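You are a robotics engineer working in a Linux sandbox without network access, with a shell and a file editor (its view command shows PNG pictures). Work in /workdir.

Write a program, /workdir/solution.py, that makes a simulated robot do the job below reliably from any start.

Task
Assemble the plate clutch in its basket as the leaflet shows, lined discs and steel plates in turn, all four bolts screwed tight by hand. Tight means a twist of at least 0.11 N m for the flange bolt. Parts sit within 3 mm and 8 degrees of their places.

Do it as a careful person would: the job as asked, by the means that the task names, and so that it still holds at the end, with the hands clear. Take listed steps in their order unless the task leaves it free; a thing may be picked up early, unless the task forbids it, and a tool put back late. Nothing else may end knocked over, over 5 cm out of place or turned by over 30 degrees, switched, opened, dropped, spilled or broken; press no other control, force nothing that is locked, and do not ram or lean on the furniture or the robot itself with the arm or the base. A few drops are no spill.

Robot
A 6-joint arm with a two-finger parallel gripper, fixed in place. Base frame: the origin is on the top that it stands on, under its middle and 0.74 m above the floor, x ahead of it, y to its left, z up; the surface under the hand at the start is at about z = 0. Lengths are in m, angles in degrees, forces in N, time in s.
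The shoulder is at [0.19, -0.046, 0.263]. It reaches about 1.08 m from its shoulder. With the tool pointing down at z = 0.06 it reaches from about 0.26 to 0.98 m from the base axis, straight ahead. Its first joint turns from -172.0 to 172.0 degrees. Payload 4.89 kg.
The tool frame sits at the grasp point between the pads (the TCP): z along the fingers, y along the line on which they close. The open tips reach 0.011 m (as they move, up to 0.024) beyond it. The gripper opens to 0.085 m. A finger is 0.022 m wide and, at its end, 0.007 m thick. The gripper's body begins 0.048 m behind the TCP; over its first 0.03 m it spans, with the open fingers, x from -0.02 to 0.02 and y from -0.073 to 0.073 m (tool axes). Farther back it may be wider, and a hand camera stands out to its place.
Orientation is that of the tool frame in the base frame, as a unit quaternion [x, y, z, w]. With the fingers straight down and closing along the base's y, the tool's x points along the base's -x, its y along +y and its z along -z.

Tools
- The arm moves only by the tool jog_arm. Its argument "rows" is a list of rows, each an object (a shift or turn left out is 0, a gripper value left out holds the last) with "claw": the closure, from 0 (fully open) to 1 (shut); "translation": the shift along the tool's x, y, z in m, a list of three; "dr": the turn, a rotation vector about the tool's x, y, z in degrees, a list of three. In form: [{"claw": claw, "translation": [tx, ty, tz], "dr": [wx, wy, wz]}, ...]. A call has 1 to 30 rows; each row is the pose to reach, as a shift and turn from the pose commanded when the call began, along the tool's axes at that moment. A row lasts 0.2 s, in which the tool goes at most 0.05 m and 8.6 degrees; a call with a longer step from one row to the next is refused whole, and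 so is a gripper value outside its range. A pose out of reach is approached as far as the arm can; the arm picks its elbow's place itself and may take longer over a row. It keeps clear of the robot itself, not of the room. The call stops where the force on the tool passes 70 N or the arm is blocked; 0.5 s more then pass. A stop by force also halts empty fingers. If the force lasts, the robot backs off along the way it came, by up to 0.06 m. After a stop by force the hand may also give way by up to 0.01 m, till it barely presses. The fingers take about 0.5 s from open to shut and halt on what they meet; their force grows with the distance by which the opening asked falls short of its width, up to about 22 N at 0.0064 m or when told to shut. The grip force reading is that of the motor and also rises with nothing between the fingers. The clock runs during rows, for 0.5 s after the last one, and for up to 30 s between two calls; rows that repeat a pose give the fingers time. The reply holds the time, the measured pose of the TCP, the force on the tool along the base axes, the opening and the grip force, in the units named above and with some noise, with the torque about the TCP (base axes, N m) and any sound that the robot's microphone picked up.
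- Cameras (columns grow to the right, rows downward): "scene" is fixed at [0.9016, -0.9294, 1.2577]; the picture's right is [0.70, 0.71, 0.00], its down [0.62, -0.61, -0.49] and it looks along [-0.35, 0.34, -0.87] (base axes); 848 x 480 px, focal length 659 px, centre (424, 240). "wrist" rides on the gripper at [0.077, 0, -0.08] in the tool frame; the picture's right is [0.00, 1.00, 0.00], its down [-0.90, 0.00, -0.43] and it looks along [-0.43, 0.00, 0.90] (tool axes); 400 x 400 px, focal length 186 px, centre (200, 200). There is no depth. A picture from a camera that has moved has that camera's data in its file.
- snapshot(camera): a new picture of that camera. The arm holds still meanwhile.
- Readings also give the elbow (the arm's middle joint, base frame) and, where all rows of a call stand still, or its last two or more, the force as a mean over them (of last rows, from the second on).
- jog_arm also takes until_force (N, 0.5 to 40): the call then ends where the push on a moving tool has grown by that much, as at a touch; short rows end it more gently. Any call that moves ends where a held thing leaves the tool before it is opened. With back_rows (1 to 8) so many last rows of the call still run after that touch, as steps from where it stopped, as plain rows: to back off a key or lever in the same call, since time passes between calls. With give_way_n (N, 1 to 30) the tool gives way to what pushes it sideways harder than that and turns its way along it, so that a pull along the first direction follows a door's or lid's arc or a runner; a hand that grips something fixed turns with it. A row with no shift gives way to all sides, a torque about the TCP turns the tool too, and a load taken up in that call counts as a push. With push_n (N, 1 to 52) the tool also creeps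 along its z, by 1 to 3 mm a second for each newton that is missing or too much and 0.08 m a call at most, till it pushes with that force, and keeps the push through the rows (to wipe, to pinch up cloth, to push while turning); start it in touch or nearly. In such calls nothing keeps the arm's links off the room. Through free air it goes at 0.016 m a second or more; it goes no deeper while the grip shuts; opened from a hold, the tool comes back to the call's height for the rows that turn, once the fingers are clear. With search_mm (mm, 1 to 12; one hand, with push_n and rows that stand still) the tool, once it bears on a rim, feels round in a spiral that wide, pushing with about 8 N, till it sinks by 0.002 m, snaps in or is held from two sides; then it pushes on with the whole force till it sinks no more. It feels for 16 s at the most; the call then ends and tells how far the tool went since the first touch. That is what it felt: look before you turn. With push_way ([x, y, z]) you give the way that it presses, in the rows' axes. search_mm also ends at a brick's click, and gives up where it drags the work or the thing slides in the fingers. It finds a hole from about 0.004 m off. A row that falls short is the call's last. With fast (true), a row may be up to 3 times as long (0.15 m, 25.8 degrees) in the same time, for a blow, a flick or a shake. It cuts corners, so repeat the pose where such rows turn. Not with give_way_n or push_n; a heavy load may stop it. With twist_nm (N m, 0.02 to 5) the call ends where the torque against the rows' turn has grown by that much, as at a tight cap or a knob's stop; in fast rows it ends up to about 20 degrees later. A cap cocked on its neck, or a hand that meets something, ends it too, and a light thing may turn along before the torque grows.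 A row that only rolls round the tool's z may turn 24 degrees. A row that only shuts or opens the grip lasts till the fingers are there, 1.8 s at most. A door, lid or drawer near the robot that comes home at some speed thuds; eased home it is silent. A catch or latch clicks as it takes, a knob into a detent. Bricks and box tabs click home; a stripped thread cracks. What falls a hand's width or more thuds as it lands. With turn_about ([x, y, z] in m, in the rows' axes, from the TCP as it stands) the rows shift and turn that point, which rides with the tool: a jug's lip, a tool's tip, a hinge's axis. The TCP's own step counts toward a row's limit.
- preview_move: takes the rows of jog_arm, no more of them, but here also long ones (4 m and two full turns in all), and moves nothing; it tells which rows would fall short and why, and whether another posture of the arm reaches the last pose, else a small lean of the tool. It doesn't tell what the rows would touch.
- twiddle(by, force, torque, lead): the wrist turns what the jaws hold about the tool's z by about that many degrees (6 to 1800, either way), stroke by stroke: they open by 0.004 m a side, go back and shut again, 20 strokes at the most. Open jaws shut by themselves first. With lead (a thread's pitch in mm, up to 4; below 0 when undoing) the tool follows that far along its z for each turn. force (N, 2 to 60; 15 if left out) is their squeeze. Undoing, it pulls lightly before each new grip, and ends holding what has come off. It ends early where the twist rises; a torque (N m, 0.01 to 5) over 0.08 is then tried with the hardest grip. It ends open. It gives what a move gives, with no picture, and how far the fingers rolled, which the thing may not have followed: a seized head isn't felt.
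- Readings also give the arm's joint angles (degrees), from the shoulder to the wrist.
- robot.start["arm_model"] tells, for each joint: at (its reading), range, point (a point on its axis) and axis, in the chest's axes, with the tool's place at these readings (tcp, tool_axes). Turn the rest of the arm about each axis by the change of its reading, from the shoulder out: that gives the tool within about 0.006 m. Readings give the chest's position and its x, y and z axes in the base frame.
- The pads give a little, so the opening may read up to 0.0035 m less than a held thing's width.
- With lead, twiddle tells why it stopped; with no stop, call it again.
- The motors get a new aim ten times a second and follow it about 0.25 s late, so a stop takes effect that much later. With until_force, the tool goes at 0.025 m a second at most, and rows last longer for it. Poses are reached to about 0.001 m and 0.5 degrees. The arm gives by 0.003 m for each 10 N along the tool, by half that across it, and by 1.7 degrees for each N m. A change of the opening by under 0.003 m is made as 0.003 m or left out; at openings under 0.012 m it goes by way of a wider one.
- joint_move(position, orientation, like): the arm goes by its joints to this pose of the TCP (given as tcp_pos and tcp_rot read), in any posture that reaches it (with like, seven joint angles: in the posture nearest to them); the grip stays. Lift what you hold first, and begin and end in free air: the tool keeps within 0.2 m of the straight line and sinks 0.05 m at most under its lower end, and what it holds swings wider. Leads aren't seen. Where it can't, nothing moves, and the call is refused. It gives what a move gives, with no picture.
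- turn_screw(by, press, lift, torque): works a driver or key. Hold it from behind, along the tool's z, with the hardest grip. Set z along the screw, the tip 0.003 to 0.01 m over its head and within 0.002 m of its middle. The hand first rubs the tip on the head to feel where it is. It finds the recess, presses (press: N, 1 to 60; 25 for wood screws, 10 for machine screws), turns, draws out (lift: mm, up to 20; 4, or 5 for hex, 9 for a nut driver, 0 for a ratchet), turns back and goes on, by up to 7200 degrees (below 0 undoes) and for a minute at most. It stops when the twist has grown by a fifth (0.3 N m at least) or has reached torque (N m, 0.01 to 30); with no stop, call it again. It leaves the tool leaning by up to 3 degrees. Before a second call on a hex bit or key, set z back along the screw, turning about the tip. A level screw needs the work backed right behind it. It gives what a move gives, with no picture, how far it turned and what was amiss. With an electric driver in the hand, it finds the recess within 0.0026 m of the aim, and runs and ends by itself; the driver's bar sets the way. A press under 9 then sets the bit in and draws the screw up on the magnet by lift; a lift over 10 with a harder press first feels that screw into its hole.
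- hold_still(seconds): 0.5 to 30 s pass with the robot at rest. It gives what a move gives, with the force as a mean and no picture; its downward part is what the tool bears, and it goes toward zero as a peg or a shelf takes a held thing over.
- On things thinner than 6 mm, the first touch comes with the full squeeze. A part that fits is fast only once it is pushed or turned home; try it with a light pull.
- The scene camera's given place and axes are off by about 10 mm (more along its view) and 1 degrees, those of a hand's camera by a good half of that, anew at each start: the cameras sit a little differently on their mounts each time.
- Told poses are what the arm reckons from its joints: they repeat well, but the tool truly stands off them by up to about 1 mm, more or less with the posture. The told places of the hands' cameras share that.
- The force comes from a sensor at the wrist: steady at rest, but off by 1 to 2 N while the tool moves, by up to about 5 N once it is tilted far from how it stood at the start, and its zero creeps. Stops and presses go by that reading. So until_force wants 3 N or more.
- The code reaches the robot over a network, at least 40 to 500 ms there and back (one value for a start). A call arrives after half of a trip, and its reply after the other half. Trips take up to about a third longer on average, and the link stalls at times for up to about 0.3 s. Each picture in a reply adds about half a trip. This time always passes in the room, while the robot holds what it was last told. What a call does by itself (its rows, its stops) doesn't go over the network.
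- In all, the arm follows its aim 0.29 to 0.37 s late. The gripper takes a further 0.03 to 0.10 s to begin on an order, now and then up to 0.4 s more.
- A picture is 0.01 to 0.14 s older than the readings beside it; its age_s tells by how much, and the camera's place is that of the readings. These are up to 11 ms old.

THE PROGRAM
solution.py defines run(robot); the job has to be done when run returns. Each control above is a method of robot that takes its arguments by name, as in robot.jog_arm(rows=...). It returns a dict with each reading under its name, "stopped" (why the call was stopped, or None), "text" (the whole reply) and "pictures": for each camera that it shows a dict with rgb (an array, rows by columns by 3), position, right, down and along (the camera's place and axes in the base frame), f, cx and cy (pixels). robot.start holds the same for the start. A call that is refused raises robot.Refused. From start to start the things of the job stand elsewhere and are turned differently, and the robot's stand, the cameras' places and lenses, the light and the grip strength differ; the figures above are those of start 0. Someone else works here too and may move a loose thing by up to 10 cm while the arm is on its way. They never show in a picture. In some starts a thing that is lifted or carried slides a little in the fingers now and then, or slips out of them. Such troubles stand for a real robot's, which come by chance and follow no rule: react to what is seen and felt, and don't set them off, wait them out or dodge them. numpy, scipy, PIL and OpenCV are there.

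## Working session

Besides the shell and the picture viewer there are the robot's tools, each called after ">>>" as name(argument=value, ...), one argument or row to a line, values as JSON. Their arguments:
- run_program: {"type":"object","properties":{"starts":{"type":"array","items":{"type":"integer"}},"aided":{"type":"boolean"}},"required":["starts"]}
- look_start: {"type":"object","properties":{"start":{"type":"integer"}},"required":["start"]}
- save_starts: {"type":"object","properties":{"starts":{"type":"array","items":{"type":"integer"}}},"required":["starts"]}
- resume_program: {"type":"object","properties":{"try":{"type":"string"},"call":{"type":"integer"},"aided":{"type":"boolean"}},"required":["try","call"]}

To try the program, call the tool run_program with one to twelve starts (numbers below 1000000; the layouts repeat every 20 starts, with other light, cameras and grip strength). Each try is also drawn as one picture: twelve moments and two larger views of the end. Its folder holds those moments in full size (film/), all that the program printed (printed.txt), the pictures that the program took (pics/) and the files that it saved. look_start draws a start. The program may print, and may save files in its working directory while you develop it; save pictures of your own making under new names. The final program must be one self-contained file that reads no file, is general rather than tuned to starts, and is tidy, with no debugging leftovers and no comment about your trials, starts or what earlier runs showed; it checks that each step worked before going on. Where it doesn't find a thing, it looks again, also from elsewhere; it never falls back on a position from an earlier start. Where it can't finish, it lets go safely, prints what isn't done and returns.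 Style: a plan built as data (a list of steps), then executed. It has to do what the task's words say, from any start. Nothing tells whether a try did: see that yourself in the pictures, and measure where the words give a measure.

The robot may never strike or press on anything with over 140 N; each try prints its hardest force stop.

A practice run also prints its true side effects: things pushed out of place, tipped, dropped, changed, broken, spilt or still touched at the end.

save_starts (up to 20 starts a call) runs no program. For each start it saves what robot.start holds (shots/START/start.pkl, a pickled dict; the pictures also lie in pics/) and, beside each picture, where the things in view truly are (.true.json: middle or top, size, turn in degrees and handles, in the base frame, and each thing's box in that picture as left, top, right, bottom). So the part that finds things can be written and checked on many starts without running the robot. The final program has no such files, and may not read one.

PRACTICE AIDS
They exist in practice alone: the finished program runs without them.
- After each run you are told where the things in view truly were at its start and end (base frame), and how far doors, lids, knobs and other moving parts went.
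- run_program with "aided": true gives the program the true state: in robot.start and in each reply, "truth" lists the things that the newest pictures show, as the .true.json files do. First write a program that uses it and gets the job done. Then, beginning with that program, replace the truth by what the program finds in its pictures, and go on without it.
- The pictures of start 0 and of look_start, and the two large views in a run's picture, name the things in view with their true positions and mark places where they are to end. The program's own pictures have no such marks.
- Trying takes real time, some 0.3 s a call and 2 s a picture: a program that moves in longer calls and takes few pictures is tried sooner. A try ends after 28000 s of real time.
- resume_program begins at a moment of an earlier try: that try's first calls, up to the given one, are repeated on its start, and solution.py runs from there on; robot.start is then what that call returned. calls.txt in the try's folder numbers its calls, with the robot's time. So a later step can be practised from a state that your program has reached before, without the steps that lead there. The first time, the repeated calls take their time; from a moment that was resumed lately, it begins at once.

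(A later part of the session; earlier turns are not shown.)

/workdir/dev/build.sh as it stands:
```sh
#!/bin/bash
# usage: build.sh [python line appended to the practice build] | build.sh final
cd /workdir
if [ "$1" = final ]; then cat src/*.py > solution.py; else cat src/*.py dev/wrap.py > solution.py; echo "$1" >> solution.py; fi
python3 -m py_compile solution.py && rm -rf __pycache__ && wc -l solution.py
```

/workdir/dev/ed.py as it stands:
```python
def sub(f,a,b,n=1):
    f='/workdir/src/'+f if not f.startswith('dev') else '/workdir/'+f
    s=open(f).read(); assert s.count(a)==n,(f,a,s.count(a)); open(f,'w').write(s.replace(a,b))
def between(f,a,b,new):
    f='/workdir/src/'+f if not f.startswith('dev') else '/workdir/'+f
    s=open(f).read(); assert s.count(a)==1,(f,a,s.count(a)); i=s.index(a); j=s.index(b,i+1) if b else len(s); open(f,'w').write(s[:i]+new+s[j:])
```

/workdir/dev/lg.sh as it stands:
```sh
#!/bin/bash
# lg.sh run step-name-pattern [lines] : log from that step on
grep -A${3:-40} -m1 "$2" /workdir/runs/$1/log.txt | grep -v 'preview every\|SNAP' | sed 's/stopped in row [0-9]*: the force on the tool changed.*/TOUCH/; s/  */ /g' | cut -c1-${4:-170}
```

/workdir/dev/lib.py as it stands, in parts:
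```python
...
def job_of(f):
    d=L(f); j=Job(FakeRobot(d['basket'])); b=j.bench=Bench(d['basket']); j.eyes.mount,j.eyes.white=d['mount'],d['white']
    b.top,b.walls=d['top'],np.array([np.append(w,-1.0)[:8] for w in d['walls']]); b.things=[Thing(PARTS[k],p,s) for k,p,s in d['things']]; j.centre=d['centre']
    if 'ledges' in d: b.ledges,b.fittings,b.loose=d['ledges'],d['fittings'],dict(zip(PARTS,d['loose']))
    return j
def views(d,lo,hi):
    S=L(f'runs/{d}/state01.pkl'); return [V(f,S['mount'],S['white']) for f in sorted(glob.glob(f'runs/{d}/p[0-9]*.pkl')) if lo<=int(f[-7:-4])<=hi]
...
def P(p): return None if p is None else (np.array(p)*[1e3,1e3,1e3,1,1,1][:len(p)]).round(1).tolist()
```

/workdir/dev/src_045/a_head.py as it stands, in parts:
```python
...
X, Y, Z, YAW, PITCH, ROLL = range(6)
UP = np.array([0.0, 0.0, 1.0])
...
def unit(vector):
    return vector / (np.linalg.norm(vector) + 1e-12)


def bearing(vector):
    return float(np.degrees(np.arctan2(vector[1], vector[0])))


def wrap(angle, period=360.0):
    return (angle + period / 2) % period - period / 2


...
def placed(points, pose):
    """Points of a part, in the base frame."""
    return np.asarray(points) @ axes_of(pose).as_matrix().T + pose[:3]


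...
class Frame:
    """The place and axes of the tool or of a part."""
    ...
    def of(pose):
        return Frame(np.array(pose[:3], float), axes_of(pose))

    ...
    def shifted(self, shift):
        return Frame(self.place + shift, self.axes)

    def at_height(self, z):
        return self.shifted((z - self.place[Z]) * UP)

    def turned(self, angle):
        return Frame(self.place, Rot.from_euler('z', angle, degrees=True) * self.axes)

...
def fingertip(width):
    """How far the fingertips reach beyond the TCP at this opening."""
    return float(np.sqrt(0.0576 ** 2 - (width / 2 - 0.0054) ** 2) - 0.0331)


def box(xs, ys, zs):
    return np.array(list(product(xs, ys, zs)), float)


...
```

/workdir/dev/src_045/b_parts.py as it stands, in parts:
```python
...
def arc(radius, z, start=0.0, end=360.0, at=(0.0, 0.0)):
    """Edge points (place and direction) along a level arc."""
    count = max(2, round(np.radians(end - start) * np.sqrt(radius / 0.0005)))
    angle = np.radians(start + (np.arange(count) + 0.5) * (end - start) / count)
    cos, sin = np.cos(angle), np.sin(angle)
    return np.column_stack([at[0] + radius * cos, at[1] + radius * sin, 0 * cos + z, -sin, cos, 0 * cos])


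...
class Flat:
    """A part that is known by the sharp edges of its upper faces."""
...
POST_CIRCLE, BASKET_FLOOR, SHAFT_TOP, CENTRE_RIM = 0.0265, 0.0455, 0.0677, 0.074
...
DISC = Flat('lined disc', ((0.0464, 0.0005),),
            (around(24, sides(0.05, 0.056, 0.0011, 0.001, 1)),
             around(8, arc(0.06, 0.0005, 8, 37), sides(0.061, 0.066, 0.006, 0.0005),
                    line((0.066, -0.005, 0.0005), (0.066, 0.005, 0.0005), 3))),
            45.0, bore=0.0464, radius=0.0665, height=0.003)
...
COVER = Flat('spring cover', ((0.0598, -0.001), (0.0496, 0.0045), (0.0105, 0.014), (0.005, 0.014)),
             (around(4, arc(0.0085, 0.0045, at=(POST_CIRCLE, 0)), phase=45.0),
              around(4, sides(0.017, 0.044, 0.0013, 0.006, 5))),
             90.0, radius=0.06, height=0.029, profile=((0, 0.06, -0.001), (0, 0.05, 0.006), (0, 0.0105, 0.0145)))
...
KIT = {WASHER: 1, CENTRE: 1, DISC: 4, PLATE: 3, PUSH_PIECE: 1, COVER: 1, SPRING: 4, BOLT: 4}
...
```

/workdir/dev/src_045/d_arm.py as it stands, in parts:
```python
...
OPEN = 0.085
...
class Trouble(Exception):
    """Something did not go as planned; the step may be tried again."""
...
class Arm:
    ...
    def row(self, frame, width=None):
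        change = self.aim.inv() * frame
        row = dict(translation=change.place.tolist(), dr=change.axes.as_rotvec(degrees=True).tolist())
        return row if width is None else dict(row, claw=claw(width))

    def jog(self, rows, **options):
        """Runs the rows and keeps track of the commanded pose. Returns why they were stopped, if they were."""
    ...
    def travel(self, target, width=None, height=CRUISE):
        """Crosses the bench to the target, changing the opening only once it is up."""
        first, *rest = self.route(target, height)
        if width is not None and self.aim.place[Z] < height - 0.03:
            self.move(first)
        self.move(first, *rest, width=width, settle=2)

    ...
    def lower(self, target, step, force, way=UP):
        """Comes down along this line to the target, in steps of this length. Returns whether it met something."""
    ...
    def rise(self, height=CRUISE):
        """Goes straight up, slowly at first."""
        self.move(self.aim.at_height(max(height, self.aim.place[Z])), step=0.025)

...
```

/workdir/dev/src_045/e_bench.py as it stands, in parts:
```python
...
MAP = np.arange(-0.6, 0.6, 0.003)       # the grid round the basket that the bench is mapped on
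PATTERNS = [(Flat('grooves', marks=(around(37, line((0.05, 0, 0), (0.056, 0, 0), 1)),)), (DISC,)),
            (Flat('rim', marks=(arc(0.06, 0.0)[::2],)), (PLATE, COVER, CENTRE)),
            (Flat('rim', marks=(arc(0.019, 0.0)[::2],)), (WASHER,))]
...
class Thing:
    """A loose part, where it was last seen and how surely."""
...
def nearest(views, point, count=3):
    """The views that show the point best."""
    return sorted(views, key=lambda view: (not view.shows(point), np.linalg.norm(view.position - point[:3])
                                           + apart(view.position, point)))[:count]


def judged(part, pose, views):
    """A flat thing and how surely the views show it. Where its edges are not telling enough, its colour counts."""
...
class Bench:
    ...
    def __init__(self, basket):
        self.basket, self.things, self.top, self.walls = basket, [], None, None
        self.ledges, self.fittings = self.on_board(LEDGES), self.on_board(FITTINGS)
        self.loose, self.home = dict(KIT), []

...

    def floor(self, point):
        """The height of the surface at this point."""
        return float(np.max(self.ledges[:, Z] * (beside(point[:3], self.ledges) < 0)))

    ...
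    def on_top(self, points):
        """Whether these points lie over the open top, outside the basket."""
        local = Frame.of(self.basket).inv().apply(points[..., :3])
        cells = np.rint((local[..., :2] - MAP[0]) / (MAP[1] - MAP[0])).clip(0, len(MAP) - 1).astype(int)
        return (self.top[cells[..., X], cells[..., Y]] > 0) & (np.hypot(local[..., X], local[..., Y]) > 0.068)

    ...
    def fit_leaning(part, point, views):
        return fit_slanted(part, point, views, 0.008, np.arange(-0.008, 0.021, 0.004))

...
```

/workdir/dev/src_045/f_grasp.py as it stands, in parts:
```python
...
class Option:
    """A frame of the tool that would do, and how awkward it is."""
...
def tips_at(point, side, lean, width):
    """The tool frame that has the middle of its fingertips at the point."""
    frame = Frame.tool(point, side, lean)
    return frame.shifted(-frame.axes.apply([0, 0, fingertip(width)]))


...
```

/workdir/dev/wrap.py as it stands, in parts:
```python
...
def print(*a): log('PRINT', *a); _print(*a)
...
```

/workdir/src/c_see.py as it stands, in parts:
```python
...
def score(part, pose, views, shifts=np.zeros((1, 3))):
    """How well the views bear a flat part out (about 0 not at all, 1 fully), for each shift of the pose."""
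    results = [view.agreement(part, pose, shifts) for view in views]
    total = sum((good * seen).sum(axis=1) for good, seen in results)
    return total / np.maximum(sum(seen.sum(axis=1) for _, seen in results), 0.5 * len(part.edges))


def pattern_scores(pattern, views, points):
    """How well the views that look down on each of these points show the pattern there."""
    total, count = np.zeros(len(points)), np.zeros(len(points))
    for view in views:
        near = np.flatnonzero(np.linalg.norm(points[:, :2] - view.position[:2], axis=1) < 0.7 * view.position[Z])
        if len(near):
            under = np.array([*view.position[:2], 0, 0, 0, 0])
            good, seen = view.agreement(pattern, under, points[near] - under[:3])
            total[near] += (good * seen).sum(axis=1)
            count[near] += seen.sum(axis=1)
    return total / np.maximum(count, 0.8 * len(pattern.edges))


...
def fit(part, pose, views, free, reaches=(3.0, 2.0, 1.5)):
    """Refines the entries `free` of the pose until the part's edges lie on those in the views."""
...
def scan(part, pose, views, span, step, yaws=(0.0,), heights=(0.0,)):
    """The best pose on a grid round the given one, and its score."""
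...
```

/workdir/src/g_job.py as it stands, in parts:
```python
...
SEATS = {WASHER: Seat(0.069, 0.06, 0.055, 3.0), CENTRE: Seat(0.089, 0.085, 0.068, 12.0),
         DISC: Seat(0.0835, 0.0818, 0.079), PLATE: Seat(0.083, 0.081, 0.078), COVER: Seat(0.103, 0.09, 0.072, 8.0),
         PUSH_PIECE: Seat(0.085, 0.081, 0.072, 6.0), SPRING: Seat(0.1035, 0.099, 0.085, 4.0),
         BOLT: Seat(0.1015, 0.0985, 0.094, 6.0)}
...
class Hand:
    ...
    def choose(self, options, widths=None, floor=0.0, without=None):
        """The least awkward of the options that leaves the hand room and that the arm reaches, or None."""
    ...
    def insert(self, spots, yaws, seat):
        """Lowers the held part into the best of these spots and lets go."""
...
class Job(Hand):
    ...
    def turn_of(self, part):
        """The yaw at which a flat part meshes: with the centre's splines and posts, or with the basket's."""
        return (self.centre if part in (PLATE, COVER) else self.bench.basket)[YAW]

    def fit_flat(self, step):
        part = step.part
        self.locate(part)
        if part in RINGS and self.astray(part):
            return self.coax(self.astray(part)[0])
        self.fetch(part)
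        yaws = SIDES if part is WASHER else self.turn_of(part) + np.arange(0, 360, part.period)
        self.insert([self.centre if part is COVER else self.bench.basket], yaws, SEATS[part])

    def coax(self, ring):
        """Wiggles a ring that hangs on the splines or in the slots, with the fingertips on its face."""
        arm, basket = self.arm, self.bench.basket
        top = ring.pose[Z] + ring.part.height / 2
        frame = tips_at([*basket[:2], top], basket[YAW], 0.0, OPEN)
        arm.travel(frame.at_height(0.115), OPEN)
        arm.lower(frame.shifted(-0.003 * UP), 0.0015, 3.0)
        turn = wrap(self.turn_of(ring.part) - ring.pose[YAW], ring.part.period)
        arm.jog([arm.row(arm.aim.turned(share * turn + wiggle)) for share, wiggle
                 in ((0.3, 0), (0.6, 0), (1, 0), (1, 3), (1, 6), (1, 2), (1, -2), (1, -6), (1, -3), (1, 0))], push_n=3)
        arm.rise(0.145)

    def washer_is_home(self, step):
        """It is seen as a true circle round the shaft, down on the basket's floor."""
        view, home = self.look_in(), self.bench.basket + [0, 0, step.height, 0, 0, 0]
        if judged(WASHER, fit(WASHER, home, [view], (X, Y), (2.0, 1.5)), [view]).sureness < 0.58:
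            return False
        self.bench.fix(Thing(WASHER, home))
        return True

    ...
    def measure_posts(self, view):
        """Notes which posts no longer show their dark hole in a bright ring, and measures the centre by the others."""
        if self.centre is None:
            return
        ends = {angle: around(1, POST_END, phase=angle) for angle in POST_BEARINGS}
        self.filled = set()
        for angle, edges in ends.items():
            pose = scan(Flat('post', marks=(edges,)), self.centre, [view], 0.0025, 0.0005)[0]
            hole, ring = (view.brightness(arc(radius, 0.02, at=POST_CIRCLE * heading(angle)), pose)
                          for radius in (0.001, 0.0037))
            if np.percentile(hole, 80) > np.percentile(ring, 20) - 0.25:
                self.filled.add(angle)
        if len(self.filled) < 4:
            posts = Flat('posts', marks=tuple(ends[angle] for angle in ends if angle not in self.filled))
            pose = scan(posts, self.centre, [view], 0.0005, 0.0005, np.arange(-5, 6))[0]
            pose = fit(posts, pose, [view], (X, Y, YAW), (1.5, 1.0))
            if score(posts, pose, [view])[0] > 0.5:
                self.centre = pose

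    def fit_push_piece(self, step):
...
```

View /workdir/dev/o.png

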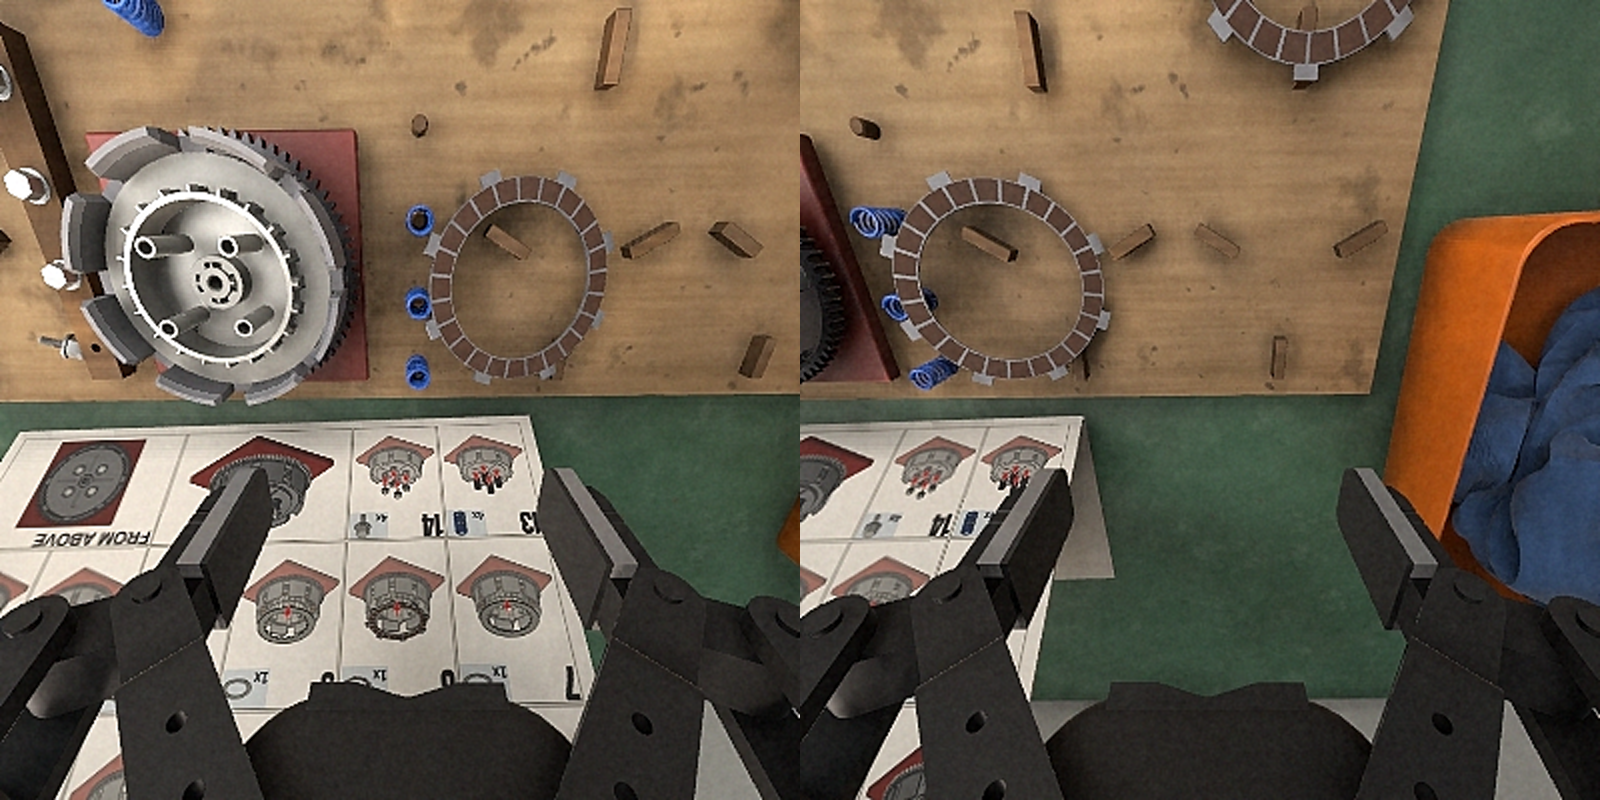

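```bash
cd /workdir && dev/lg.sh 047_start215 'STEP flange bolt 4' 400 220 | grep -E '^#|PRINT|TOUCH|until|^[0-9]+ t[0-9]+ 2 ' | cut -c1-200 | head -90
```

```text
#### STEP flange bolt 4 505
# closely [ 439.6 -281.7 22.1]
# near [('flange bolt', array([ 438.9, -281.8, 21.9, 225.5, 105.8, 0. ]), 0.86, '')]
# take flange bolt [ 438.9 -281.8 21.9 225.5 105.8 0. ] awk 5.8 side 45 tilt 25 room 2.8
# confirm [ 438.9 -281.8 21.9 225.5 105.8 0. ] 
517 t934 8 until=4.0 [ 429.6 -290.9 49.3] s45 l25 j66 F [0.8, -2.5, 1.1] Tz 0.14 w23.9 g0
518 t935 2 [ 429.5 -291. 49.3] s45 l25 j66 F [1.2, -2.4, 1.2] Tz 0.15 w18.0 g0
519 t937 2 [ 429.3 -291.5 50.4] s45 l25 j65 F [1.1, -2.8, 4.9] Tz 0.14 w0.0 g29
# abandon
520 t938 2 [ 429.5 -291.3 49.3] s45 l25 j65 F [1.3, -2.6, 1.4] Tz 0.15 w24.8 g0
PRINT flange bolt 4: the fingers do not hold the flange bolt
# centre [ 343.5 -364.7 68. 0. 0. 0. ] {225.0, 45.0, 135.0}
# check False [] []
# survey 2
# things e bolt [438, -282, 22, 229, 107] 0.79
# closely [ 438. -281.5 22.2]
# near [('flange bolt', array([ 438.6, -281.2, 22.2, 229.5, 105.8, 0. ]), 0.86, '')]
# take flange bolt [ 438.6 -281.2 22.2 229.5 105.8 0. ] awk 6.0 side 50 tilt 25 room 2.3
# confirm [ 438.6 -281.2 22.2 229.5 105.8 0. ] 
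551 t982 8 until=4.0 [ 426.9 -294.7 47.9] s50 l25 j61 F [1.2, -2.1, 1.7] Tz 0.12 w23.6 g0 TOUCH
552 t983 2 [ 426.8 -294.7 48.1] s50 l25 j61 F [1.2, -1.7, 2.2] Tz 0.11 w17.6 g0
553 t985 2 [ 426.7 -295. 49. ] s50 l25 j61 F [1.5, -2.7, 4.5] Tz 0.13 w0.0 g28
# abandon
554 t986 2 [ 426.5 -294.3 48.2] s50 l25 j61 F [1.0, -2.4, 1.6] Tz 0.13 w24.8 g0
PRINT flange bolt 4: the fingers do not hold the flange bolt
# centre [ 343.6 -365. 68. 0. 0. 0. ] {225.0, 45.0, 135.0}
# check False [] []
# survey 2
# things e bolt [438, -283, 22, 217, 107] 0.81
# closely [ 438. -282.7 21.5]
# near [('flange bolt', array([ 438.5, -282.6, 22.2, 217.7, 105.9, 0. ]), 0.87, '')]
# take flange bolt [ 438.5 -282.6 22.2 217.7 105.9 0. ] awk 3.0 side 83 tilt 0 room 0.6
# confirm [ 438.5 -282.6 22.2 217.7 105.9 0. ] 
586 t1030 7 until=4.0 [ 436.9 -282. 49.2] s83 l0 j44 F [0.8, -0.8, 1.8] Tz -0.02 w31.7 g0 TOUCH
PRINT flange bolt 4: the fingers met something on the way to the flange bolt
# centre [ 343.2 -365.1 68. 1. 0. 0. ] {225.0, 45.0, 135.0}
# check False [] []
# survey 2
# things e bolt [438, -283, 22, 217, 107] 0.81
# closely [ 438.1 -282.7 21.5]
# near [('flange bolt', array([ 438.7, -282.5, 22.2, 217.7, 105.9, 0. ]), 0.87, '')]
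# take flange bolt [ 438.7 -282.5 22.2 217.7 105.9 0. ] awk 3.0 side -97 tilt 0 room 0.7
# confirm [ 438.7 -282.5 22.2 217.7 105.9 0. ] 
618 t1080 7 until=4.0 [ 437.9 -282.4 49.7] s-97 l0 j-136 F [1.3, -1.2, 1.4] Tz 0.02 w30.8 g0 TOUCH
PRINT flange bolt 4: the fingers met something on the way to the flange bolt
# centre [ 343.4 -365.3 68. 1. 0. 0. ] {225.0, 45.0, 135.0}
# check False [] []
# survey 2
# things e bolt [438, -283, 22, 217, 107] 0.80
# closely [ 438.1 -282.7 21.6]
# near [('flange bolt', array([ 438.6, -282.6, 22.1, 217.7, 105.8, 0. ]), 0.86, '')]
# take flange bolt [ 438.6 -282.6 22.1 217.7 105.8 0. ] awk 5.8 side 128 tilt 25 room 3.5
# confirm [ 438.6 -282.6 22.1 217.7 105.8 0. ] 
650 t1131 8 until=4.0 [ 446.4 -293.7 48.8] s128 l25 j-0 F [0.3, -2.2, 0.1] Tz -0.05 w34.0 g0
651 t1133 2 [ 446.5 -293.6 48.9] s128 l25 j-1 F [0.3, -2.2, -0.2] Tz -0.06 w28.1 g0
652 t1134 2 [ 446.8 -294.1 50.1] s128 l25 j-1 F [0.7, -2.7, 3.2] Tz -0.08 w0.0 g31
# abandon
653 t1135 2 [ 446.4 -293.3 49.1] s128 l25 j-1 F [0.3, -2.4, 0.2] Tz -0.07 w34.7 g0
PRINT flange bolt 4: the fingers do not hold the flange bolt
# centre [ 343.1 -365.5 68. 2. 0. 0. ] {225.0, 45.0, 135.0}
# check False [] []
# survey 2
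# things e bolt [447, -276, 20, 221, 66] 0.68 | e bolt [413, 150, 7, 340, 66] 0.67
# closely [ 446.7 -275.9 20.4]
# near [('flange bolt', array([ 446.5, -275.7, 19.7, 218. , 67.1, 0. ]), 0.78, '')]
# take flange bolt [ 446.5 -275.7 19.7 218. 67.1 0. ] awk 3.8 side -82 tilt 0 room 1.6
# confirm [ 446.5 -275.7 19.7 218. 67.1 0. ] 
685 t1187 7 until=4.0 [ 446.5 -281.9 43.4] s-82 l0 j-151 F [0.6, -0.6, 1.9] Tz 0.01 w32.8 g1 TOUCH
PRINT flange bolt 4: the fingers met something on the way to the flange bolt
# centre [ 342.8 -365.7 68. 3. 0. 0. ] {225.0, 45.0, 135.0}
# check False [] []
# survey 2
# things e bolt [447, -276, 20, 222, 66] 0.67 | e bolt [413, 149, 7, -12, 67] 0.60
# closely [ 446.6 -275.9 20.5]
# near [('flange bolt', array([ 446.5, -275.7, 19.7, 218.1, 67.1, 0. ]), 0.78, '')]
# take flange bolt [ 446.5 -275.7 19.7 218.1 67.1 0. ] awk 3.8 side 98 tilt 0 room 1.5
# confirm [ 446.5 -275.7 19.7 218.1 67.1 0. ] 
717 t1237 7 until=4.0 [ 445.8 -281.7 43.4] s98 l0 j30 F [1.0, -0.7, 1.3] Tz 0.02 w33.1 g0 TOUCH
PRINT flange bolt 4: the fingers met something on the way to the flange bolt
# centre [ 342.3 -365.8 68. 4. 0. 0. ] {225.0, 45.0, 135.0}
# check False [] []
# survey 2
# things e bolt [446, -276, 19, 218, 66] 0.78
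# closely [ 445.5 -276. 19.3]
# near [('flange bolt', array([ 446.6, -275.7, 19.5, 219. , 67.2, 0. ]), 0.76, '')]
# take flange bolt [ 446.6 -275.7 19.5 219. 67.2 0. ] awk 4.0 side 84 tilt 0 room 0.8
# confirm [ 446.6 -275.7 19.5 219. 67.2 0. ] 
749 t1281 7 until=4.0 [ 445.1 -282. 37. ] s84 l0 j44 F [0.8, -0.4, 0.8] Tz 0.0 w31.7 g0
750 t1283 2 [ 445. -282. 37.] s84 l0 j43 F [0.8, -0.7, 0.7] Tz 0.01 w24.5 g0
751 t1284 2 [ 445. -282. 37.] s84 l0 j43 F [0.9, -0.7, 0.7] Tz 0.0 w17.6 g39
```

```bash
cd /workdir && for s in 047_start215 047_start219 047_start212 045_start201; do echo $s; grep -E '# CAL|# centre|#### STEP' runs/$s/log.txt | sed -E 's/# centre \[ *([-0-9.]+) +([-0-9.]+) +[-0-9.]+ +([-0-9.]+).*/(\1 \2 \3)/; s/#### STEP /|/; s/# CAL.*\] \[/CAL/' | tr '\n' ' '; echo; done
```

```text
047_start215
|find the basket 0 CAL 345.3 -365.9    0.     0.1    0.     0. ] |centre washer 12 |splined centre 45 (344.6 -365.5 -0.5) |lined disc 1 64 (344.5 -365.3 -0.4) |steel plate 1 81 (344.8 -365.1 -0.3) |lined disc 2 100 (344.8 -365.5 -0.2) |steel plate 2 118 (344.4 -365.4 -0.1) |lined disc 3 139 (344.9 -365.3 -0.2) |steel plate 3 157 (345. -365.4 0.) |lined disc 4 192 (344.9 -365.1 -0.1) |push piece 209 (344.6 -365.2 -0.) |spring cover 233 (344.7 -365.1 0.1) |spring 1 251 (344.5 -365.1 0.2) |spring 2 268 (344.5 -365. 0.2) |spring 3 284 (344.8 -365. 0.1) |spring 4 302 (344.8 -365.1 0.) |flange bolt 1 319 (344.7 -365.6 0.8) (344.3 -365.5 1.1) |flange bolt 2 380 (344.3 -365.2 1.3) (344.2 -365.2 1.1) |flange bolt 3 439 (343.8 -365.4 2.1) (343.3 -365. 1.) |flange bolt 4 505 (343.5 -364.7 0.) (343.6 -365. 0.) (343.2 -365.1 1.) (343.4 -365.3 1.) (343.1 -365.5 2.) (342.8 -365.7 3.) (342.3 -365.8 4.) (342.3 -365.8 4.) (342.3 -365.8 4.) 
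047_start219
|find the basket 0 CAL 246.4 -415.3    0.     0.4    0.     0. ] |centre washer 12 |splined centre 44 (245.7 -415.2 0.2) |lined disc 1 62 (246. -415.2 0.3) |steel plate 1 79 (245.8 -414.9 0.4) |lined disc 2 98 (245.9 -415.1 0.5) |steel plate 2 115 (245.9 -415.1 0.5) |lined disc 3 150 (245.8 -415. 0.5) |steel plate 3 168 (245.8 -415.2 0.5) |lined disc 4 202 (246.1 -415.2 0.6) |push piece 220 (245.9 -415.2 0.6) |spring cover 245 (245.8 -415.2 0.6) |spring 1 264 (245.8 -415.1 0.5) |spring 2 282 (245.9 -414.9 0.7) |spring 3 299 (246.1 -415.3 0.4) |spring 4 317 (246. -415.1 0.4) |flange bolt 1 334 (246. -415.1 1.) (245.8 -415.2 0.1) |flange bolt 2 398 (246. -414.8 0.4) (245.6 -415.2 0.2) |flange bolt 3 451 (245. -415.8 2.1) (244. -415.2 0.) |flange bolt 4 515 (244. -415.2 0.) (244. -415.2 0.) 
047_start212
|find the basket 0 CAL 296.2 -414.6    0.     0.3    0.     0. ] |centre washer 12 |splined centre 45 (295.8 -413.9 -0.2) |lined disc 1 63 (295.9 -414.1 -0.1) |steel plate 1 81 (295.5 -414.1 0.1) |lined disc 2 100 (295.8 -414.1 0.1) |steel plate 2 118 (296. -414.1 0.1) |lined disc 3 138 (295.7 -414. 0.1) |steel plate 3 156 (295.9 -414.3 0.1) |lined disc 4 190 (295.8 -414. 0.2) |push piece 208 (296.1 -414.3 0.) |spring cover 228 (296. -413.9 -0.) |spring 1 247 (295.9 -414.2 0.1) |spring 2 264 (296. -414.2 0.2) |spring 3 282 (295.8 -414. 0.1) |spring 4 299 (295.7 -414.3 0.1) |flange bolt 1 317 (295.2 -413.9 0.3) (295.5 -414.2 0.5) |flange bolt 2 377 (295.5 -414. 0.7) (295.4 -413.9 0.2) |flange bolt 3 437 (295.7 -413.8 -0.9) (295. -414.4 -0.) |flange bolt 4 497 (295. -414.4 -0.) (295. -414.4 -0.) 
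045_start201
|find the basket 0 CAL 296.3 -414.1    0.     0.2    0.     0. ] |centre washer 12 |splined centre 46 (295.7 -414. 0.2) |lined disc 1 65 (295.6 -414.1 0.2) |steel plate 1 83 (295.9 -414.1 0.1) |lined disc 2 100 (295.6 -414.3 0.2) |steel plate 2 118 (295.6 -414.4 0.2) |lined disc 3 136 (295.8 -414.4 0.1) |steel plate 3 153 (295.9 -414.1 0.2) |lined disc 4 186 (295.8 -414.2 0.2) |push piece 204 (295.8 -414.4 0.2) |spring cover 222 (295.8 -414.2 0.1) |spring 1 241 (296. -414.2 0.) |spring 2 257 (295.5 -414.4 0.1) |spring 3 273 (295.9 -414.2 0.2) |spring 4 291 (295.9 -414.1 0.3) |flange bolt 1 308 (295.8 -414.1 0.1) (295.7 -413.7 -0.2) |flange bolt 2 441 (295.4 -413.9 -0.2) (295.4 -414. -0.7) |flange bolt 3 499 (295.8 -413.9 -0.7) (295.3 -414. -1.7) |flange bolt 4 558 (295.3 -414. -1.7) (295.3 -414. -1.7) 
```

```bash
cd /workdir && for s in runs/047_start21[048] runs/045_start20[0268] runs/031_start*; do echo -n "${s:5} "; grep -E '# CAL|# centre' $s/log.txt | head -5 | sed -E 's/# centre \[ *([-0-9.]+) +([-0-9.]+) +[-0-9.]+ +([-0-9.]+).*/(\1 \2 \3)/; s/# CAL.*\] \[/CAL/' | tr -s ' ' | tr '\n' ' '; echo; done; grep '# coax' -B3 -A12 runs/031_start136/log.txt | grep -E '^#' | cut -c1-200
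```

```text
047_start210 CAL 296.5 -414.4 0. 0. 0. 0. ] (295.4 -414.2 -0.4) (295. -414.5 -0.5) 
047_start214 CAL 246.9 -415.4 0. -0.2 0. 0. ] (245.6 -415.7 -0.8) (245.4 -415.4 -0.8) 
047_start218 CAL 345.6 -364.7 0. -0.5 0. 0. ] (345.2 -365.2 -0.5) (345.1 -365.2 -0.5) (345.4 -365.2 -0.4) (345.2 -365.4 -0.3) 
045_start200 CAL 347.3 -364.6 0. -0.2 0. 0. ] (346.9 -364.6 -0.1) (346.7 -365. 0.1) (346.8 -364.6 -0.) (346.6 -364.5 0.1) 
045_start202 CAL 297.6 -414.4 0. -0. 0. 0. ] (296.9 -414.3 0.) (296.9 -414.3 0.) (297. -414.7 0.) (297.1 -414.4 0.) 
045_start206 CAL 297.4 -416. 0. 0. 0. 0. ] (296.7 -415.8 -0.4) (296.7 -415.8 -0.3) (296.4 -415.3 -0.3) (296.6 -415.5 -0.2) 
045_start208 CAL 347.4 -415.6 0. -0.1 0. 0. ] (347. -415.9 -0.2) (347. -416. -0.2) (346.5 -415.9 -0.) (346.9 -415.7 -0.) 
031_start124 CAL 346.9 -414.6 0. -0.1 0. 0. ] # centre None set() (346.9 -415. -0.2) (346.7 -414.9 -0.1) (346.8 -414.8 -0.2) 
031_start125 CAL 346.3 -415.4 0. -0.1 0. 0. ] # centre None set() (345.9 -415.6 1.7) (346. -415.8 1.6) (345.9 -415.7 1.6) 
031_start127 CAL 347.5 -415.6 0. 0.3 0. 0. ] # centre None set() (346.9 -414.9 -0.1) (346.9 -414.6 -0.1) (346.8 -415. -0.2) 
031_start129 CAL 297.3 -414.7 0. -0. 0. 0. ] # centre None set() (296.8 -414.8 -0.4) (296.4 -414.7 -0.6) (296.8 -414.7 -0.6) 
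031_start131 CAL 347.4 -365.1 0. 0.3 0. 0. ] # centre None set() (346.9 -364.8 0.3) (347. -365. 0.3) (346.8 -364.8 0.2) 
031_start133 CAL 346.6 -365.1 0. 0.1 0. 0. ] # centre None set() (345.7 -364.9 -0.1) (345.7 -364.9 -0.1) (345.4 -365.1 -0.1) 
031_start136 CAL 346.4 -365.3 0. -0.5 0. 0. ] # centre None set() (346. -365.9 -0.6) (346.1 -366.1 -0.5) (346. -366.1 0.1) 
031_start137 CAL 246.8 -414.7 0. -0.5 0. 0. ] # centre None set() (246.3 -415.5 -0.3) (246.3 -415.4 -0.3) (246.3 -415.2 -0.3) 
# check False [([0.347, -0.365, 0.067], 11)] [array([ 346.3, -365.6,   73.2,   -1.1,   -0.1,   -3.1])]
# coax
# centre [ 346.  -366.1   68.     0.1    0.     0. ] err [-1.  -1.1  0. ] yaw -0.9 tilt 0 set()
# check True [([0.347, -0.365, 0.056], 0)] []
#### STEP lined disc 2 107
# take lined disc [ 507.4 -576.1   25.5   -0.5    0.     0. ] awk 0.0 side 59 tilt 0 room 6.2
```

```bash
cd /workdir && python - <<'E'
exec(open('dev/ed.py').read())
between('g_job.py','    def coax(self, ring):','    def washer_is_home','''    def coax(self, ring):
        """Wiggles a ring that hangs on the splines or in the slots, with the fingertips on its face. One that hangs
        askew is also drawn toward its high side, which then slips off the centre's rim."""
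        arm, basket = self.arm, self.bench.basket
        high = -unit(ring.axis * [1, 1, 0]) * (Frame.of(ring.pose).tilt > 4)
        frames = [tips_at([*basket[:2], 0.1], bearing(high) + turn, 0.0, OPEN) for turn in (90, -90)]
        frame = min(frames, key=lambda frame: abs(wrap(frame.side - basket[YAW] - 45.0)))
        arm.travel(frame, OPEN)
        arm.lower(frame.at_height(CENTRE_RIM + fingertip(OPEN) - 0.002), 0.0015, 3.0)
        turn = wrap(self.turn_of(ring.part) - ring.pose[YAW], ring.part.period)
        arm.jog([arm.row(arm.aim.turned(share * turn + wiggle).shifted(0.003 * share * high)) for share, wiggle
                 in ((0.3, 0), (0.6, 0), (1, 0), (1, 3), (1, 6), (1, 2), (1, -2), (1, -6), (1, -3), (1, 0))], push_n=3)
        arm.rise(0.145)

''')
sub('e_bench.py','''    def floor(self, point):
''','''    def follow(self, centre):
        """Takes the board to lie under this pose of the splined centre, since the work can push it a little."""
        shift = (centre - self.basket) * [1, 1, 0, 0, 0, 0]
        self.basket = self.basket + shift
        for solids in (self.ledges, self.fittings):
            solids[:, :2] += shift[:2]
        self.home = [Thing(thing.part, thing.pose + shift) for thing in self.home]

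    def floor(self, point):
''')
sub('g_job.py','''            pose = scan(posts, self.centre, [view], 0.0005, 0.0005, np.arange(-5, 6))[0]
            pose = fit(posts, pose, [view], (X, Y, YAW), (1.5, 1.0))
            if score(posts, pose, [view])[0] > 0.5:
                self.centre = pose
''','''            several = len(self.filled) < 3
            pose = scan(posts, self.centre, [view], 0.002, 0.0005, np.arange(-5, 6) if several else (0.0,))[0]
            pose = fit(posts, pose, [view], (X, Y) + several * (YAW,), (1.5, 1.0))
            if score(posts, pose, [view])[0] > 0.5:
                self.centre = pose
                self.bench.follow(pose)
''')
sub('g_job.py',"self.insert([self.centre if part is COVER else self.bench.basket], yaws, SEATS[part])","self.insert([self.bench.basket], yaws, SEATS[part])")
E
sed -n 1,98p src/a_head.py
```

```text
"""Assembles the plate clutch: washer, splined centre, discs and plates in turn, push piece, cover, springs, bolts.

The scene camera finds the board. The hand camera is calibrated on the basket and then measures every part by
fitting its known edges. Lengths are in m and angles in degrees. The pose of a part is [x, y, z, yaw, pitch, roll]
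of its middle in the base frame.
"""
from contextlib import suppress
from dataclasses import dataclass
from functools import cache, cached_property
from itertools import product

import cv2
import numpy as np
from scipy.optimize import least_squares
from scipy.spatial.transform import Rotation as Rot

X, Y, Z, YAW, PITCH, ROLL = range(6)
UP = np.array([0.0, 0.0, 1.0])


# ---------------------------------------------------------------- geometry

def heading(angle):
    """The level unit vector that points at this angle."""
    return np.array([np.cos(np.radians(angle)), np.sin(np.radians(angle)), 0.0])


def unit(vector):
    return vector / (np.linalg.norm(vector) + 1e-12)


def bearing(vector):
    return float(np.degrees(np.arctan2(vector[1], vector[0])))


def wrap(angle, period=360.0):
    return (angle + period / 2) % period - period / 2


def apart(a, b):
    """The level distance between two points or poses."""
    return float(np.hypot(a[X] - b[X], a[Y] - b[Y]))


def axes_of(pose):
    return Rot.from_euler('ZYX', pose[YAW:], degrees=True)


def placed(points, pose):
    """Points of a part, in the base frame."""
    return np.asarray(points) @ axes_of(pose).as_matrix().T + pose[:3]


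@dataclass(frozen=True, eq=False)
class Frame:
    """The place and axes of the tool or of a part."""
    place: np.ndarray
    axes: Rot

    @staticmethod
    def of(pose):
        return Frame(np.array(pose[:3], float), axes_of(pose))

    @staticmethod
    def tool(place, side, lean=0.0):
        """Fingers down, the hand camera toward the bearing `side`; a positive lean lays the wrist over to that side."""
        return Frame(np.array(place, float), Rot.from_euler('ZY', [side + 180.0, 180.0 - lean], degrees=True))

    @property
    def pose(self):
        (xx, _, _), (xy, _, _), (xz, yz, zz) = self.axes.as_matrix()
        return np.append(self.place, np.degrees([np.arctan2(xy, xx), np.arctan2(-xz, np.hypot(xx, xy)),
                                                 np.arctan2(yz, zz)]))

    @property
    def side(self):
        return bearing(self.axes.apply([0, 1, 0])) + 90.0

    @property
    def tilt(self):
        """How far its z axis is off the vertical."""
        return float(np.degrees(np.arccos(min(1.0, abs(self.axes.apply(UP)[Z])))))

    def __mul__(self, other):
        return Frame(self.apply(other.place), self.axes * other.axes)

    def inv(self):
        return Frame(-self.axes.inv().apply(self.place), self.axes.inv())

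    def apply(self, points):
        return self.axes.apply(points) + self.place

    def shifted(self, shift):
        return Frame(self.place + shift, self.axes)

    def at_height(self, z):
        return self.shifted((z - self.place[Z]) * UP)
```

```bash
cd /workdir && python - <<'E'
exec(open('dev/ed.py').read())
sub('g_job.py','''        frames = [tips_at([*basket[:2], 0.1], bearing(high) + turn, 0.0, OPEN) for turn in (90, -90)]
        frame = min(frames, key=lambda frame: abs(wrap(frame.side - basket[YAW] - 45.0)))
        arm.travel(frame, OPEN)
        arm.lower(frame.at_height(CENTRE_RIM + fingertip(OPEN) - 0.002), 0.0015, 3.0)
''','''        option = self.choose([Option(tips_at([*basket[:2], 0.1], bearing(high) + turn, 0.0, OPEN), 0.0)
                              for turn in (90, -90)], (OPEN,))
        if option is None:
            raise Trouble(f'the hand cannot get at the {ring.part.name}')
        arm.travel(option.frame, OPEN)
        arm.lower(option.frame.at_height(CENTRE_RIM + fingertip(OPEN) - 0.002), 0.0015, 3.0)
''')
E
cat > dev/res.py <<'E'
import os as _os, re as _re, glob as _gl
_START = int(_re.search(r'start(\d+)', _os.getcwd()).group(1))
_old_load = _load
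def _load(job, f):
    k = _old_load(job, f); job.stale = True; return k
E
dev/build.sh "$(cat dev/res.py)
RESUME='/workdir/runs/047_start%d/state04.pkl' % _START; UNTIL=7"; sed -n 98,103p runs/047_start210/calls.txt
```

```text
2093 solution.py
98 160.3 s jog_arm
99 162.4 s jog_arm
100 162.5 s snapshot
101 164.9 s jog_arm
102 165.1 s snapshot
103 167.2 s jog_arm
```

>>> resume_program(
  try="047_start210",
  call=99,
)

```text
start 210: the program ran to its end; ended at 295 s after 69 calls; force stops 0; side effects: none; picture: runs/048_start210/film.png
truly, at the start (base frame, m): centre washer middle [0.497, -0.38, 0.021], turned 90.0 degrees; splined centre middle [0.467, -0.485, 0.032], turned 90.0 degrees; lined disc middle [0.287, -0.626, 0.026], turned 90.0 degrees; toothed steel plate middle [0.287, -0.204, 0.025], turned 90.0 degrees; lined disc middle [0.287, -0.77, 0.026], turned 90.0 degrees; toothed steel plate middle [0.287, -0.06, 0.025], turned 90.0 degrees; lined disc middle [0.457, -0.626, 0.026], turned 90.0 degrees; toothed steel plate middle [0.457, -0.204, 0.025], turned 90.0 degrees; lined disc middle [0.457, -0.77, 0.026], turned 90.0 degrees; push piece middle [0.443, -0.332, 0.03], turned -21.0 degrees; spring cover middle [0.457, -0.06, 0.027], turned 90.0 degrees; blue spring middle [0.427, -0.391, 0.027], turned 122.0 degrees; blue spring middle [0.566, -0.397, 0.008], turned -89.0 degrees; blue spring middle [0.297, -0.535, 0.027], turned -133.0 degrees; blue spring middle [0.355, -0.518, 0.027], turned 142.0 degrees; flange bolt middle [0.394, -0.305, 0.026], turned 90.0 degrees
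truly, at the end (base frame, m): splined centre middle [0.297, -0.415, 0.068], turned 90.0 degrees; lined disc middle [0.287, -0.77, 0.026], turned 90.0 degrees; toothed steel plate middle [0.287, -0.06, 0.025], turned 90.0 degrees; lined disc middle [0.297, -0.415, 0.058], turned 45.0 degrees; toothed steel plate middle [0.296, -0.415, 0.06], turned 144.0 degrees; lined disc middle [0.457, -0.77, 0.026], turned 90.0 degrees; push piece middle [0.443, -0.332, 0.03], turned -21.0 degrees; spring cover middle [0.457, -0.06, 0.027], turned 90.0 degrees; blue spring middle [0.427, -0.391, 0.027], turned 122.0 degrees; blue spring middle [0.566, -0.397, 0.008], turned -89.0 degrees; blue spring middle [0.297, -0.535, 0.027], turned -133.0 degrees; blue spring middle [0.355, -0.518, 0.027], turned 142.0 degrees; flange bolt middle [0.394, -0.305, 0.026], turned 90.0 degrees; flange bolt middle [0.346, -0.305, 0.026], turned 90.0 degrees; flange bolt middle [0.3, -0.274, 0.022], turned 152.0 degrees; flange bolt middle [0.213, -0.291, 0.022], turned 123.0 degrees
LEFT [] time 294.6
```

>>> resume_program(
  try="047_start214",
  call=100,
)

```text
start 214: the program ran to its end; ended at 336 s after 98 calls; force stops 0; side effects: none; picture: runs/049_start214/film.png
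truly, at the start (base frame, m): centre washer middle [0.447, -0.38, 0.021], turned 90.0 degrees; splined centre middle [0.417, -0.485, 0.032], turned 90.0 degrees; lined disc middle [0.237, -0.626, 0.026], turned 90.0 degrees; toothed steel plate middle [0.237, -0.204, 0.025], turned 90.0 degrees; lined disc middle [0.237, -0.77, 0.026], turned 90.0 degrees; toothed steel plate middle [0.237, -0.06, 0.025], turned 90.0 degrees; lined disc middle [0.407, -0.626, 0.026], turned 90.0 degrees; toothed steel plate middle [0.407, -0.204, 0.025], turned 90.0 degrees; lined disc middle [0.407, -0.77, 0.026], turned 90.0 degrees; push piece middle [0.447, -0.31, 0.032], turned 90.0 degrees; spring cover middle [0.407, -0.06, 0.027], turned 90.0 degrees; blue spring middle [0.324, -0.525, 0.027], turned 90.0 degrees; blue spring middle [0.397, -0.33, 0.027], turned -45.0 degrees; blue spring middle [0.255, -0.522, 0.027], turned 105.0 degrees; blue spring middle [0.375, -0.394, 0.027], turned -110.0 degrees; flange bolt middle [0.344, -0.305, 0.026], turned 90.0 degrees
truly, at the end (base frame, m): splined centre middle [0.247, -0.415, 0.068], turned 88.0 degrees; toothed steel plate middle [0.247, -0.416, 0.06], turned 87.0 degrees; lined disc middle [0.237, -0.77, 0.026], turned 90.0 degrees; toothed steel plate middle [0.237, -0.06, 0.025], turned 90.0 degrees; lined disc middle [0.247, -0.415, 0.058], turned 46.0 degrees; lined disc middle [0.407, -0.77, 0.026], turned 90.0 degrees; push piece middle [0.447, -0.31, 0.032], turned 90.0 degrees; spring cover middle [0.407, -0.06, 0.027], turned 90.0 degrees; blue spring middle [0.324, -0.525, 0.027], turned 90.0 degrees; blue spring middle [0.397, -0.33, 0.027], turned -45.0 degrees; blue spring middle [0.255, -0.522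, 0.027], turned 105.0 degrees; blue spring middle [0.375, -0.394, 0.027], turned -110.0 degrees; flange bolt middle [0.344, -0.305, 0.026], turned 90.0 degrees; flange bolt middle [0.296, -0.305, 0.026], turned 90.0 degrees; flange bolt middle [0.248, -0.305, 0.026], turned 90.0 degrees; flange bolt middle [0.2, -0.305, 0.026], turned 90.0 degrees
LEFT [] time 335.9
```

```bash
cd /workdir; for r in 048_start210 049_start214; do grep -E '^#|PRINT|push_' runs/$r/log.txt | grep -vE '# things|# take|# confirm' | cut -c1-150 | head -24; echo; done
```

```text
#### STEP steel plate 1 0
# survey 2
# search basket
# astray [(array([ 295.6, -414.2,   67. ,   -0.1,    9.9,    0.9]), np.float64(0.52), '')] []
# coax
27 t218 10 push_=3 [ 293.7 -414.4   83.2] s84 l0 j19 F [0.9, -1.2, 2.9] Tz -0.08 w85.3 g2
# centre [ 295.3 -414.5   68.    -0.5    0.     0. ]  set()
# check True [] []
#### STEP lined disc 2 30
# insert lined disc [   0.1    0.     6.5   60.    -0.2 -179.9]
# held [ 0.   0.3  5.7 -0.1 -0.1 -0.1] 
# inserted
# centre [ 295.2 -414.5   68.    -0.5    0.     0. ]  set()
# check True [] []
#### STEP steel plate 2 47
# insert steel plate [ -0.1   0.    9.9 -59.8  -0.2 180. ]
# held [-0.3  0.1 -0.5 -0.1  0.2  0.1] 
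# inserted
# centre [ 295.1 -414.6   68.    -0.5    0.     0. ]  set()
# check True [] []
PRINT LEFT [] time 294.6

#### STEP steel plate 1 0
# survey 2
# search basket
# astray [(array([ 245.9, -415.3,   67.7,   -1.4,    9.2,   -3.8]), np.float64(0.54), '')] []
# coax
28 t222 10 push_=3 [ 244.5 -417.1   83.4] s-68 l1 j165 F [0.7, -0.1, 2.3] Tz -0.02 w85.3 g1
# centre [ 245.6 -415.7   68.    -1.9    0.     0. ]  set()
# check True [] []
#### STEP lined disc 2 31
# insert lined disc [   0.1    0.     6.2   60.1    0.1 -179.7]
# held [ 0.1 -0.4  6.3  0.1 -0.   0.2] 
# inserted
# centre [ 245.6 -415.9   68.    -2.     0.     0. ]  set()
# check True [] []
#### STEP steel plate 2 47
# lay down
# insert steel plate [ -0.1   0.    9.3   0.4  -0.1 179.9]
# held [-0.4 -0.  -0.4  0.2 -0.   0.1] 
# inserted
# check False [] []
# search basket
# astray [(array([ 245.9, -415.7,   69.4,   -2.2,   -8.1,   -1.1]), np.float64(0.56), '')] []
# coax
93 t327 10 push_=3 [ 248.2 -416.    84.6] s80 l0 j18 F [0.5, 2.4, 3.4] Tz -0.06 w85.3 g1
```

```bash
cd /workdir && python - <<'E'
exec(open('dev/ed.py').read())
sub('e_bench.py','''        """Takes the board to lie under this pose of the splined centre, since the work can push it a little."""
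        shift = (centre - self.basket) * [1, 1, 0, 0, 0, 0]
''','''        """Moves the board along with the splined centre, since the work can push it a little. What the two differ by
        at first is an error of measurement, which they share."""
        if self.discord is None:
            self.discord = (centre - self.basket) / 2
        shift = (centre - self.discord - self.basket) * [1, 1, 0, 0, 0, 0]
''')
sub('e_bench.py',"self.loose, self.home = dict(KIT), []","self.loose, self.home, self.discord = dict(KIT), [], None")
sub('g_job.py',"self.insert([self.bench.basket], yaws, SEATS[part])\n\n    def coax","self.insert([self.centre if part is COVER else self.bench.basket], yaws, SEATS[part])\n\n    def coax")
sub('c_see.py','''def pattern_scores(pattern, views, points):
    """How well the views that look down on each of these points show the pattern there."""''','''def pattern_scores(pattern, views, points, slant):
    """How well the views that look down on each of these points show the pattern there, at this pitch and roll."""''')
sub('c_see.py',"under = np.array([*view.position[:2], 0, 0, 0, 0])","under = np.array([*view.position[:2], 0, 0, *slant])")
E
cat > dev/t22.py <<'E'
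exec(open('/workdir/dev/lib.py').read())
import time
j=job_of('runs/047_start218/state09.pkl'); b=j.bench
vs=views('047_start218',155,170)
p=np.array([.339,-.54,.03,67,0,0])
grid=placed(box(MAP,MAP,(0.0,)),b.basket); grid=grid[b.on_top(grid)]; print(len(grid))
d=np.linalg.norm(grid[:,:2]-p[:2],axis=1); d2=np.linalg.norm(grid[:,:2]-[.505,-.719],axis=1)
bore=Flat('bore',marks=(arc(0.0464,0.0)[::2],arc(0.06,0.0)[::2]))
for pat in (PATTERNS[0][0],bore):
  for z in (0.0235,0.035):
   for sl in ((0,0),(0,15),(15,0),(0,-15),(0,30)):
    t=time.time(); pk=pattern_scores(pat,vs,grid+z*UP,sl); print(pat.name,z,sl,'near %.2f'%pk[d<0.02].max(),grid[d<0.02][pk[d<0.02].argmax()][:2],'other disc %.2f'%pk[d2<0.02].max(),'rest',np.sort(pk[(d>0.03)&(d2>0.03)])[[-1,-30]].round(2),'%.2fs'%(time.time()-t))
near=nearest(vs,p,2)
q=b.fit_leaning(DISC,np.array([.3352,-.5387,.0235]),near); print(P(q),judged(DISC,q,near).sureness)
E
python dev/t22.py
```

```text
58053
grooves 0.0235 (0, 0) near 0.24 [ 0.3352 -0.5387] other disc 0.46 rest [0.35 0.27] 0.55s
grooves 0.0235 (0, 15) near 0.20 [ 0.3352 -0.5387] other disc 0.18 rest [0.37 0.27] 0.35s
grooves 0.0235 (15, 0) near 0.26 [ 0.3382 -0.5387] other disc 0.37 rest [0.35 0.28] 0.34s
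grooves 0.0235 (0, -15) near 0.12 [ 0.3411 -0.5447] other disc 0.41 rest [0.32 0.26] 0.34s
grooves 0.0235 (0, 30) near 0.12 [ 0.3352 -0.5387] other disc 0.16 rest [0.36 0.26] 0.34s
grooves 0.035 (0, 0) near 0.20 [ 0.3352 -0.5387] other disc 0.33 rest [0.34 0.27] 0.35s
grooves 0.035 (0, 15) near 0.38 [ 0.3382 -0.5387] other disc 0.30 rest [0.38 0.26] 0.36s
grooves 0.035 (15, 0) near 0.22 [ 0.3382 -0.5387] other disc 0.44 rest [0.36 0.29] 0.35s
grooves 0.035 (0, -15) near 0.22 [ 0.3353 -0.5267] other disc 0.34 rest [0.35 0.27] 0.35s
grooves 0.035 (0, 30) near 0.25 [ 0.3351 -0.5477] other disc 0.14 rest [0.35 0.26] 0.34s
bore 0.0235 (0, 0) near 0.28 [ 0.3352 -0.5387] other disc 0.71 rest [0.61 0.35] 0.69s
bore 0.0235 (0, 15) near 0.32 [ 0.3382 -0.5387] other disc 0.36 rest [0.57 0.36] 0.63s
bore 0.0235 (15, 0) near 0.31 [ 0.3382 -0.5417] other disc 0.49 rest [0.59 0.36] 0.63s
bore 0.0235 (0, -15) near 0.21 [ 0.3323 -0.5296] other disc 0.46 rest [0.44 0.34] 0.64s
bore 0.0235 (0, 30) near 0.32 [ 0.3352 -0.5387] other disc 0.32 rest [0.48 0.36] 0.59s
bore 0.035 (0, 0) near 0.33 [ 0.3382 -0.5417] other disc 0.31 rest [0.46 0.36] 0.51s
bore 0.035 (0, 15) near 0.37 [ 0.3382 -0.5387] other disc 0.32 rest [0.48 0.36] 0.54s
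bore 0.035 (15, 0) near 0.30 [ 0.3382 -0.5417] other disc 0.41 rest [0.45 0.35] 0.58s
bore 0.035 (0, -15) near 0.30 [ 0.3353 -0.5267] other disc 0.45 rest [0.45 0.35] 0.58s
bore 0.035 (0, 30) near 0.29 [ 0.3381 -0.5447] other disc 0.34 rest [0.47 0.37] 0.55s
[337.2, -538.6, 29.5, -21.7, 12.1, 10.3] 0.7634460167747891
```

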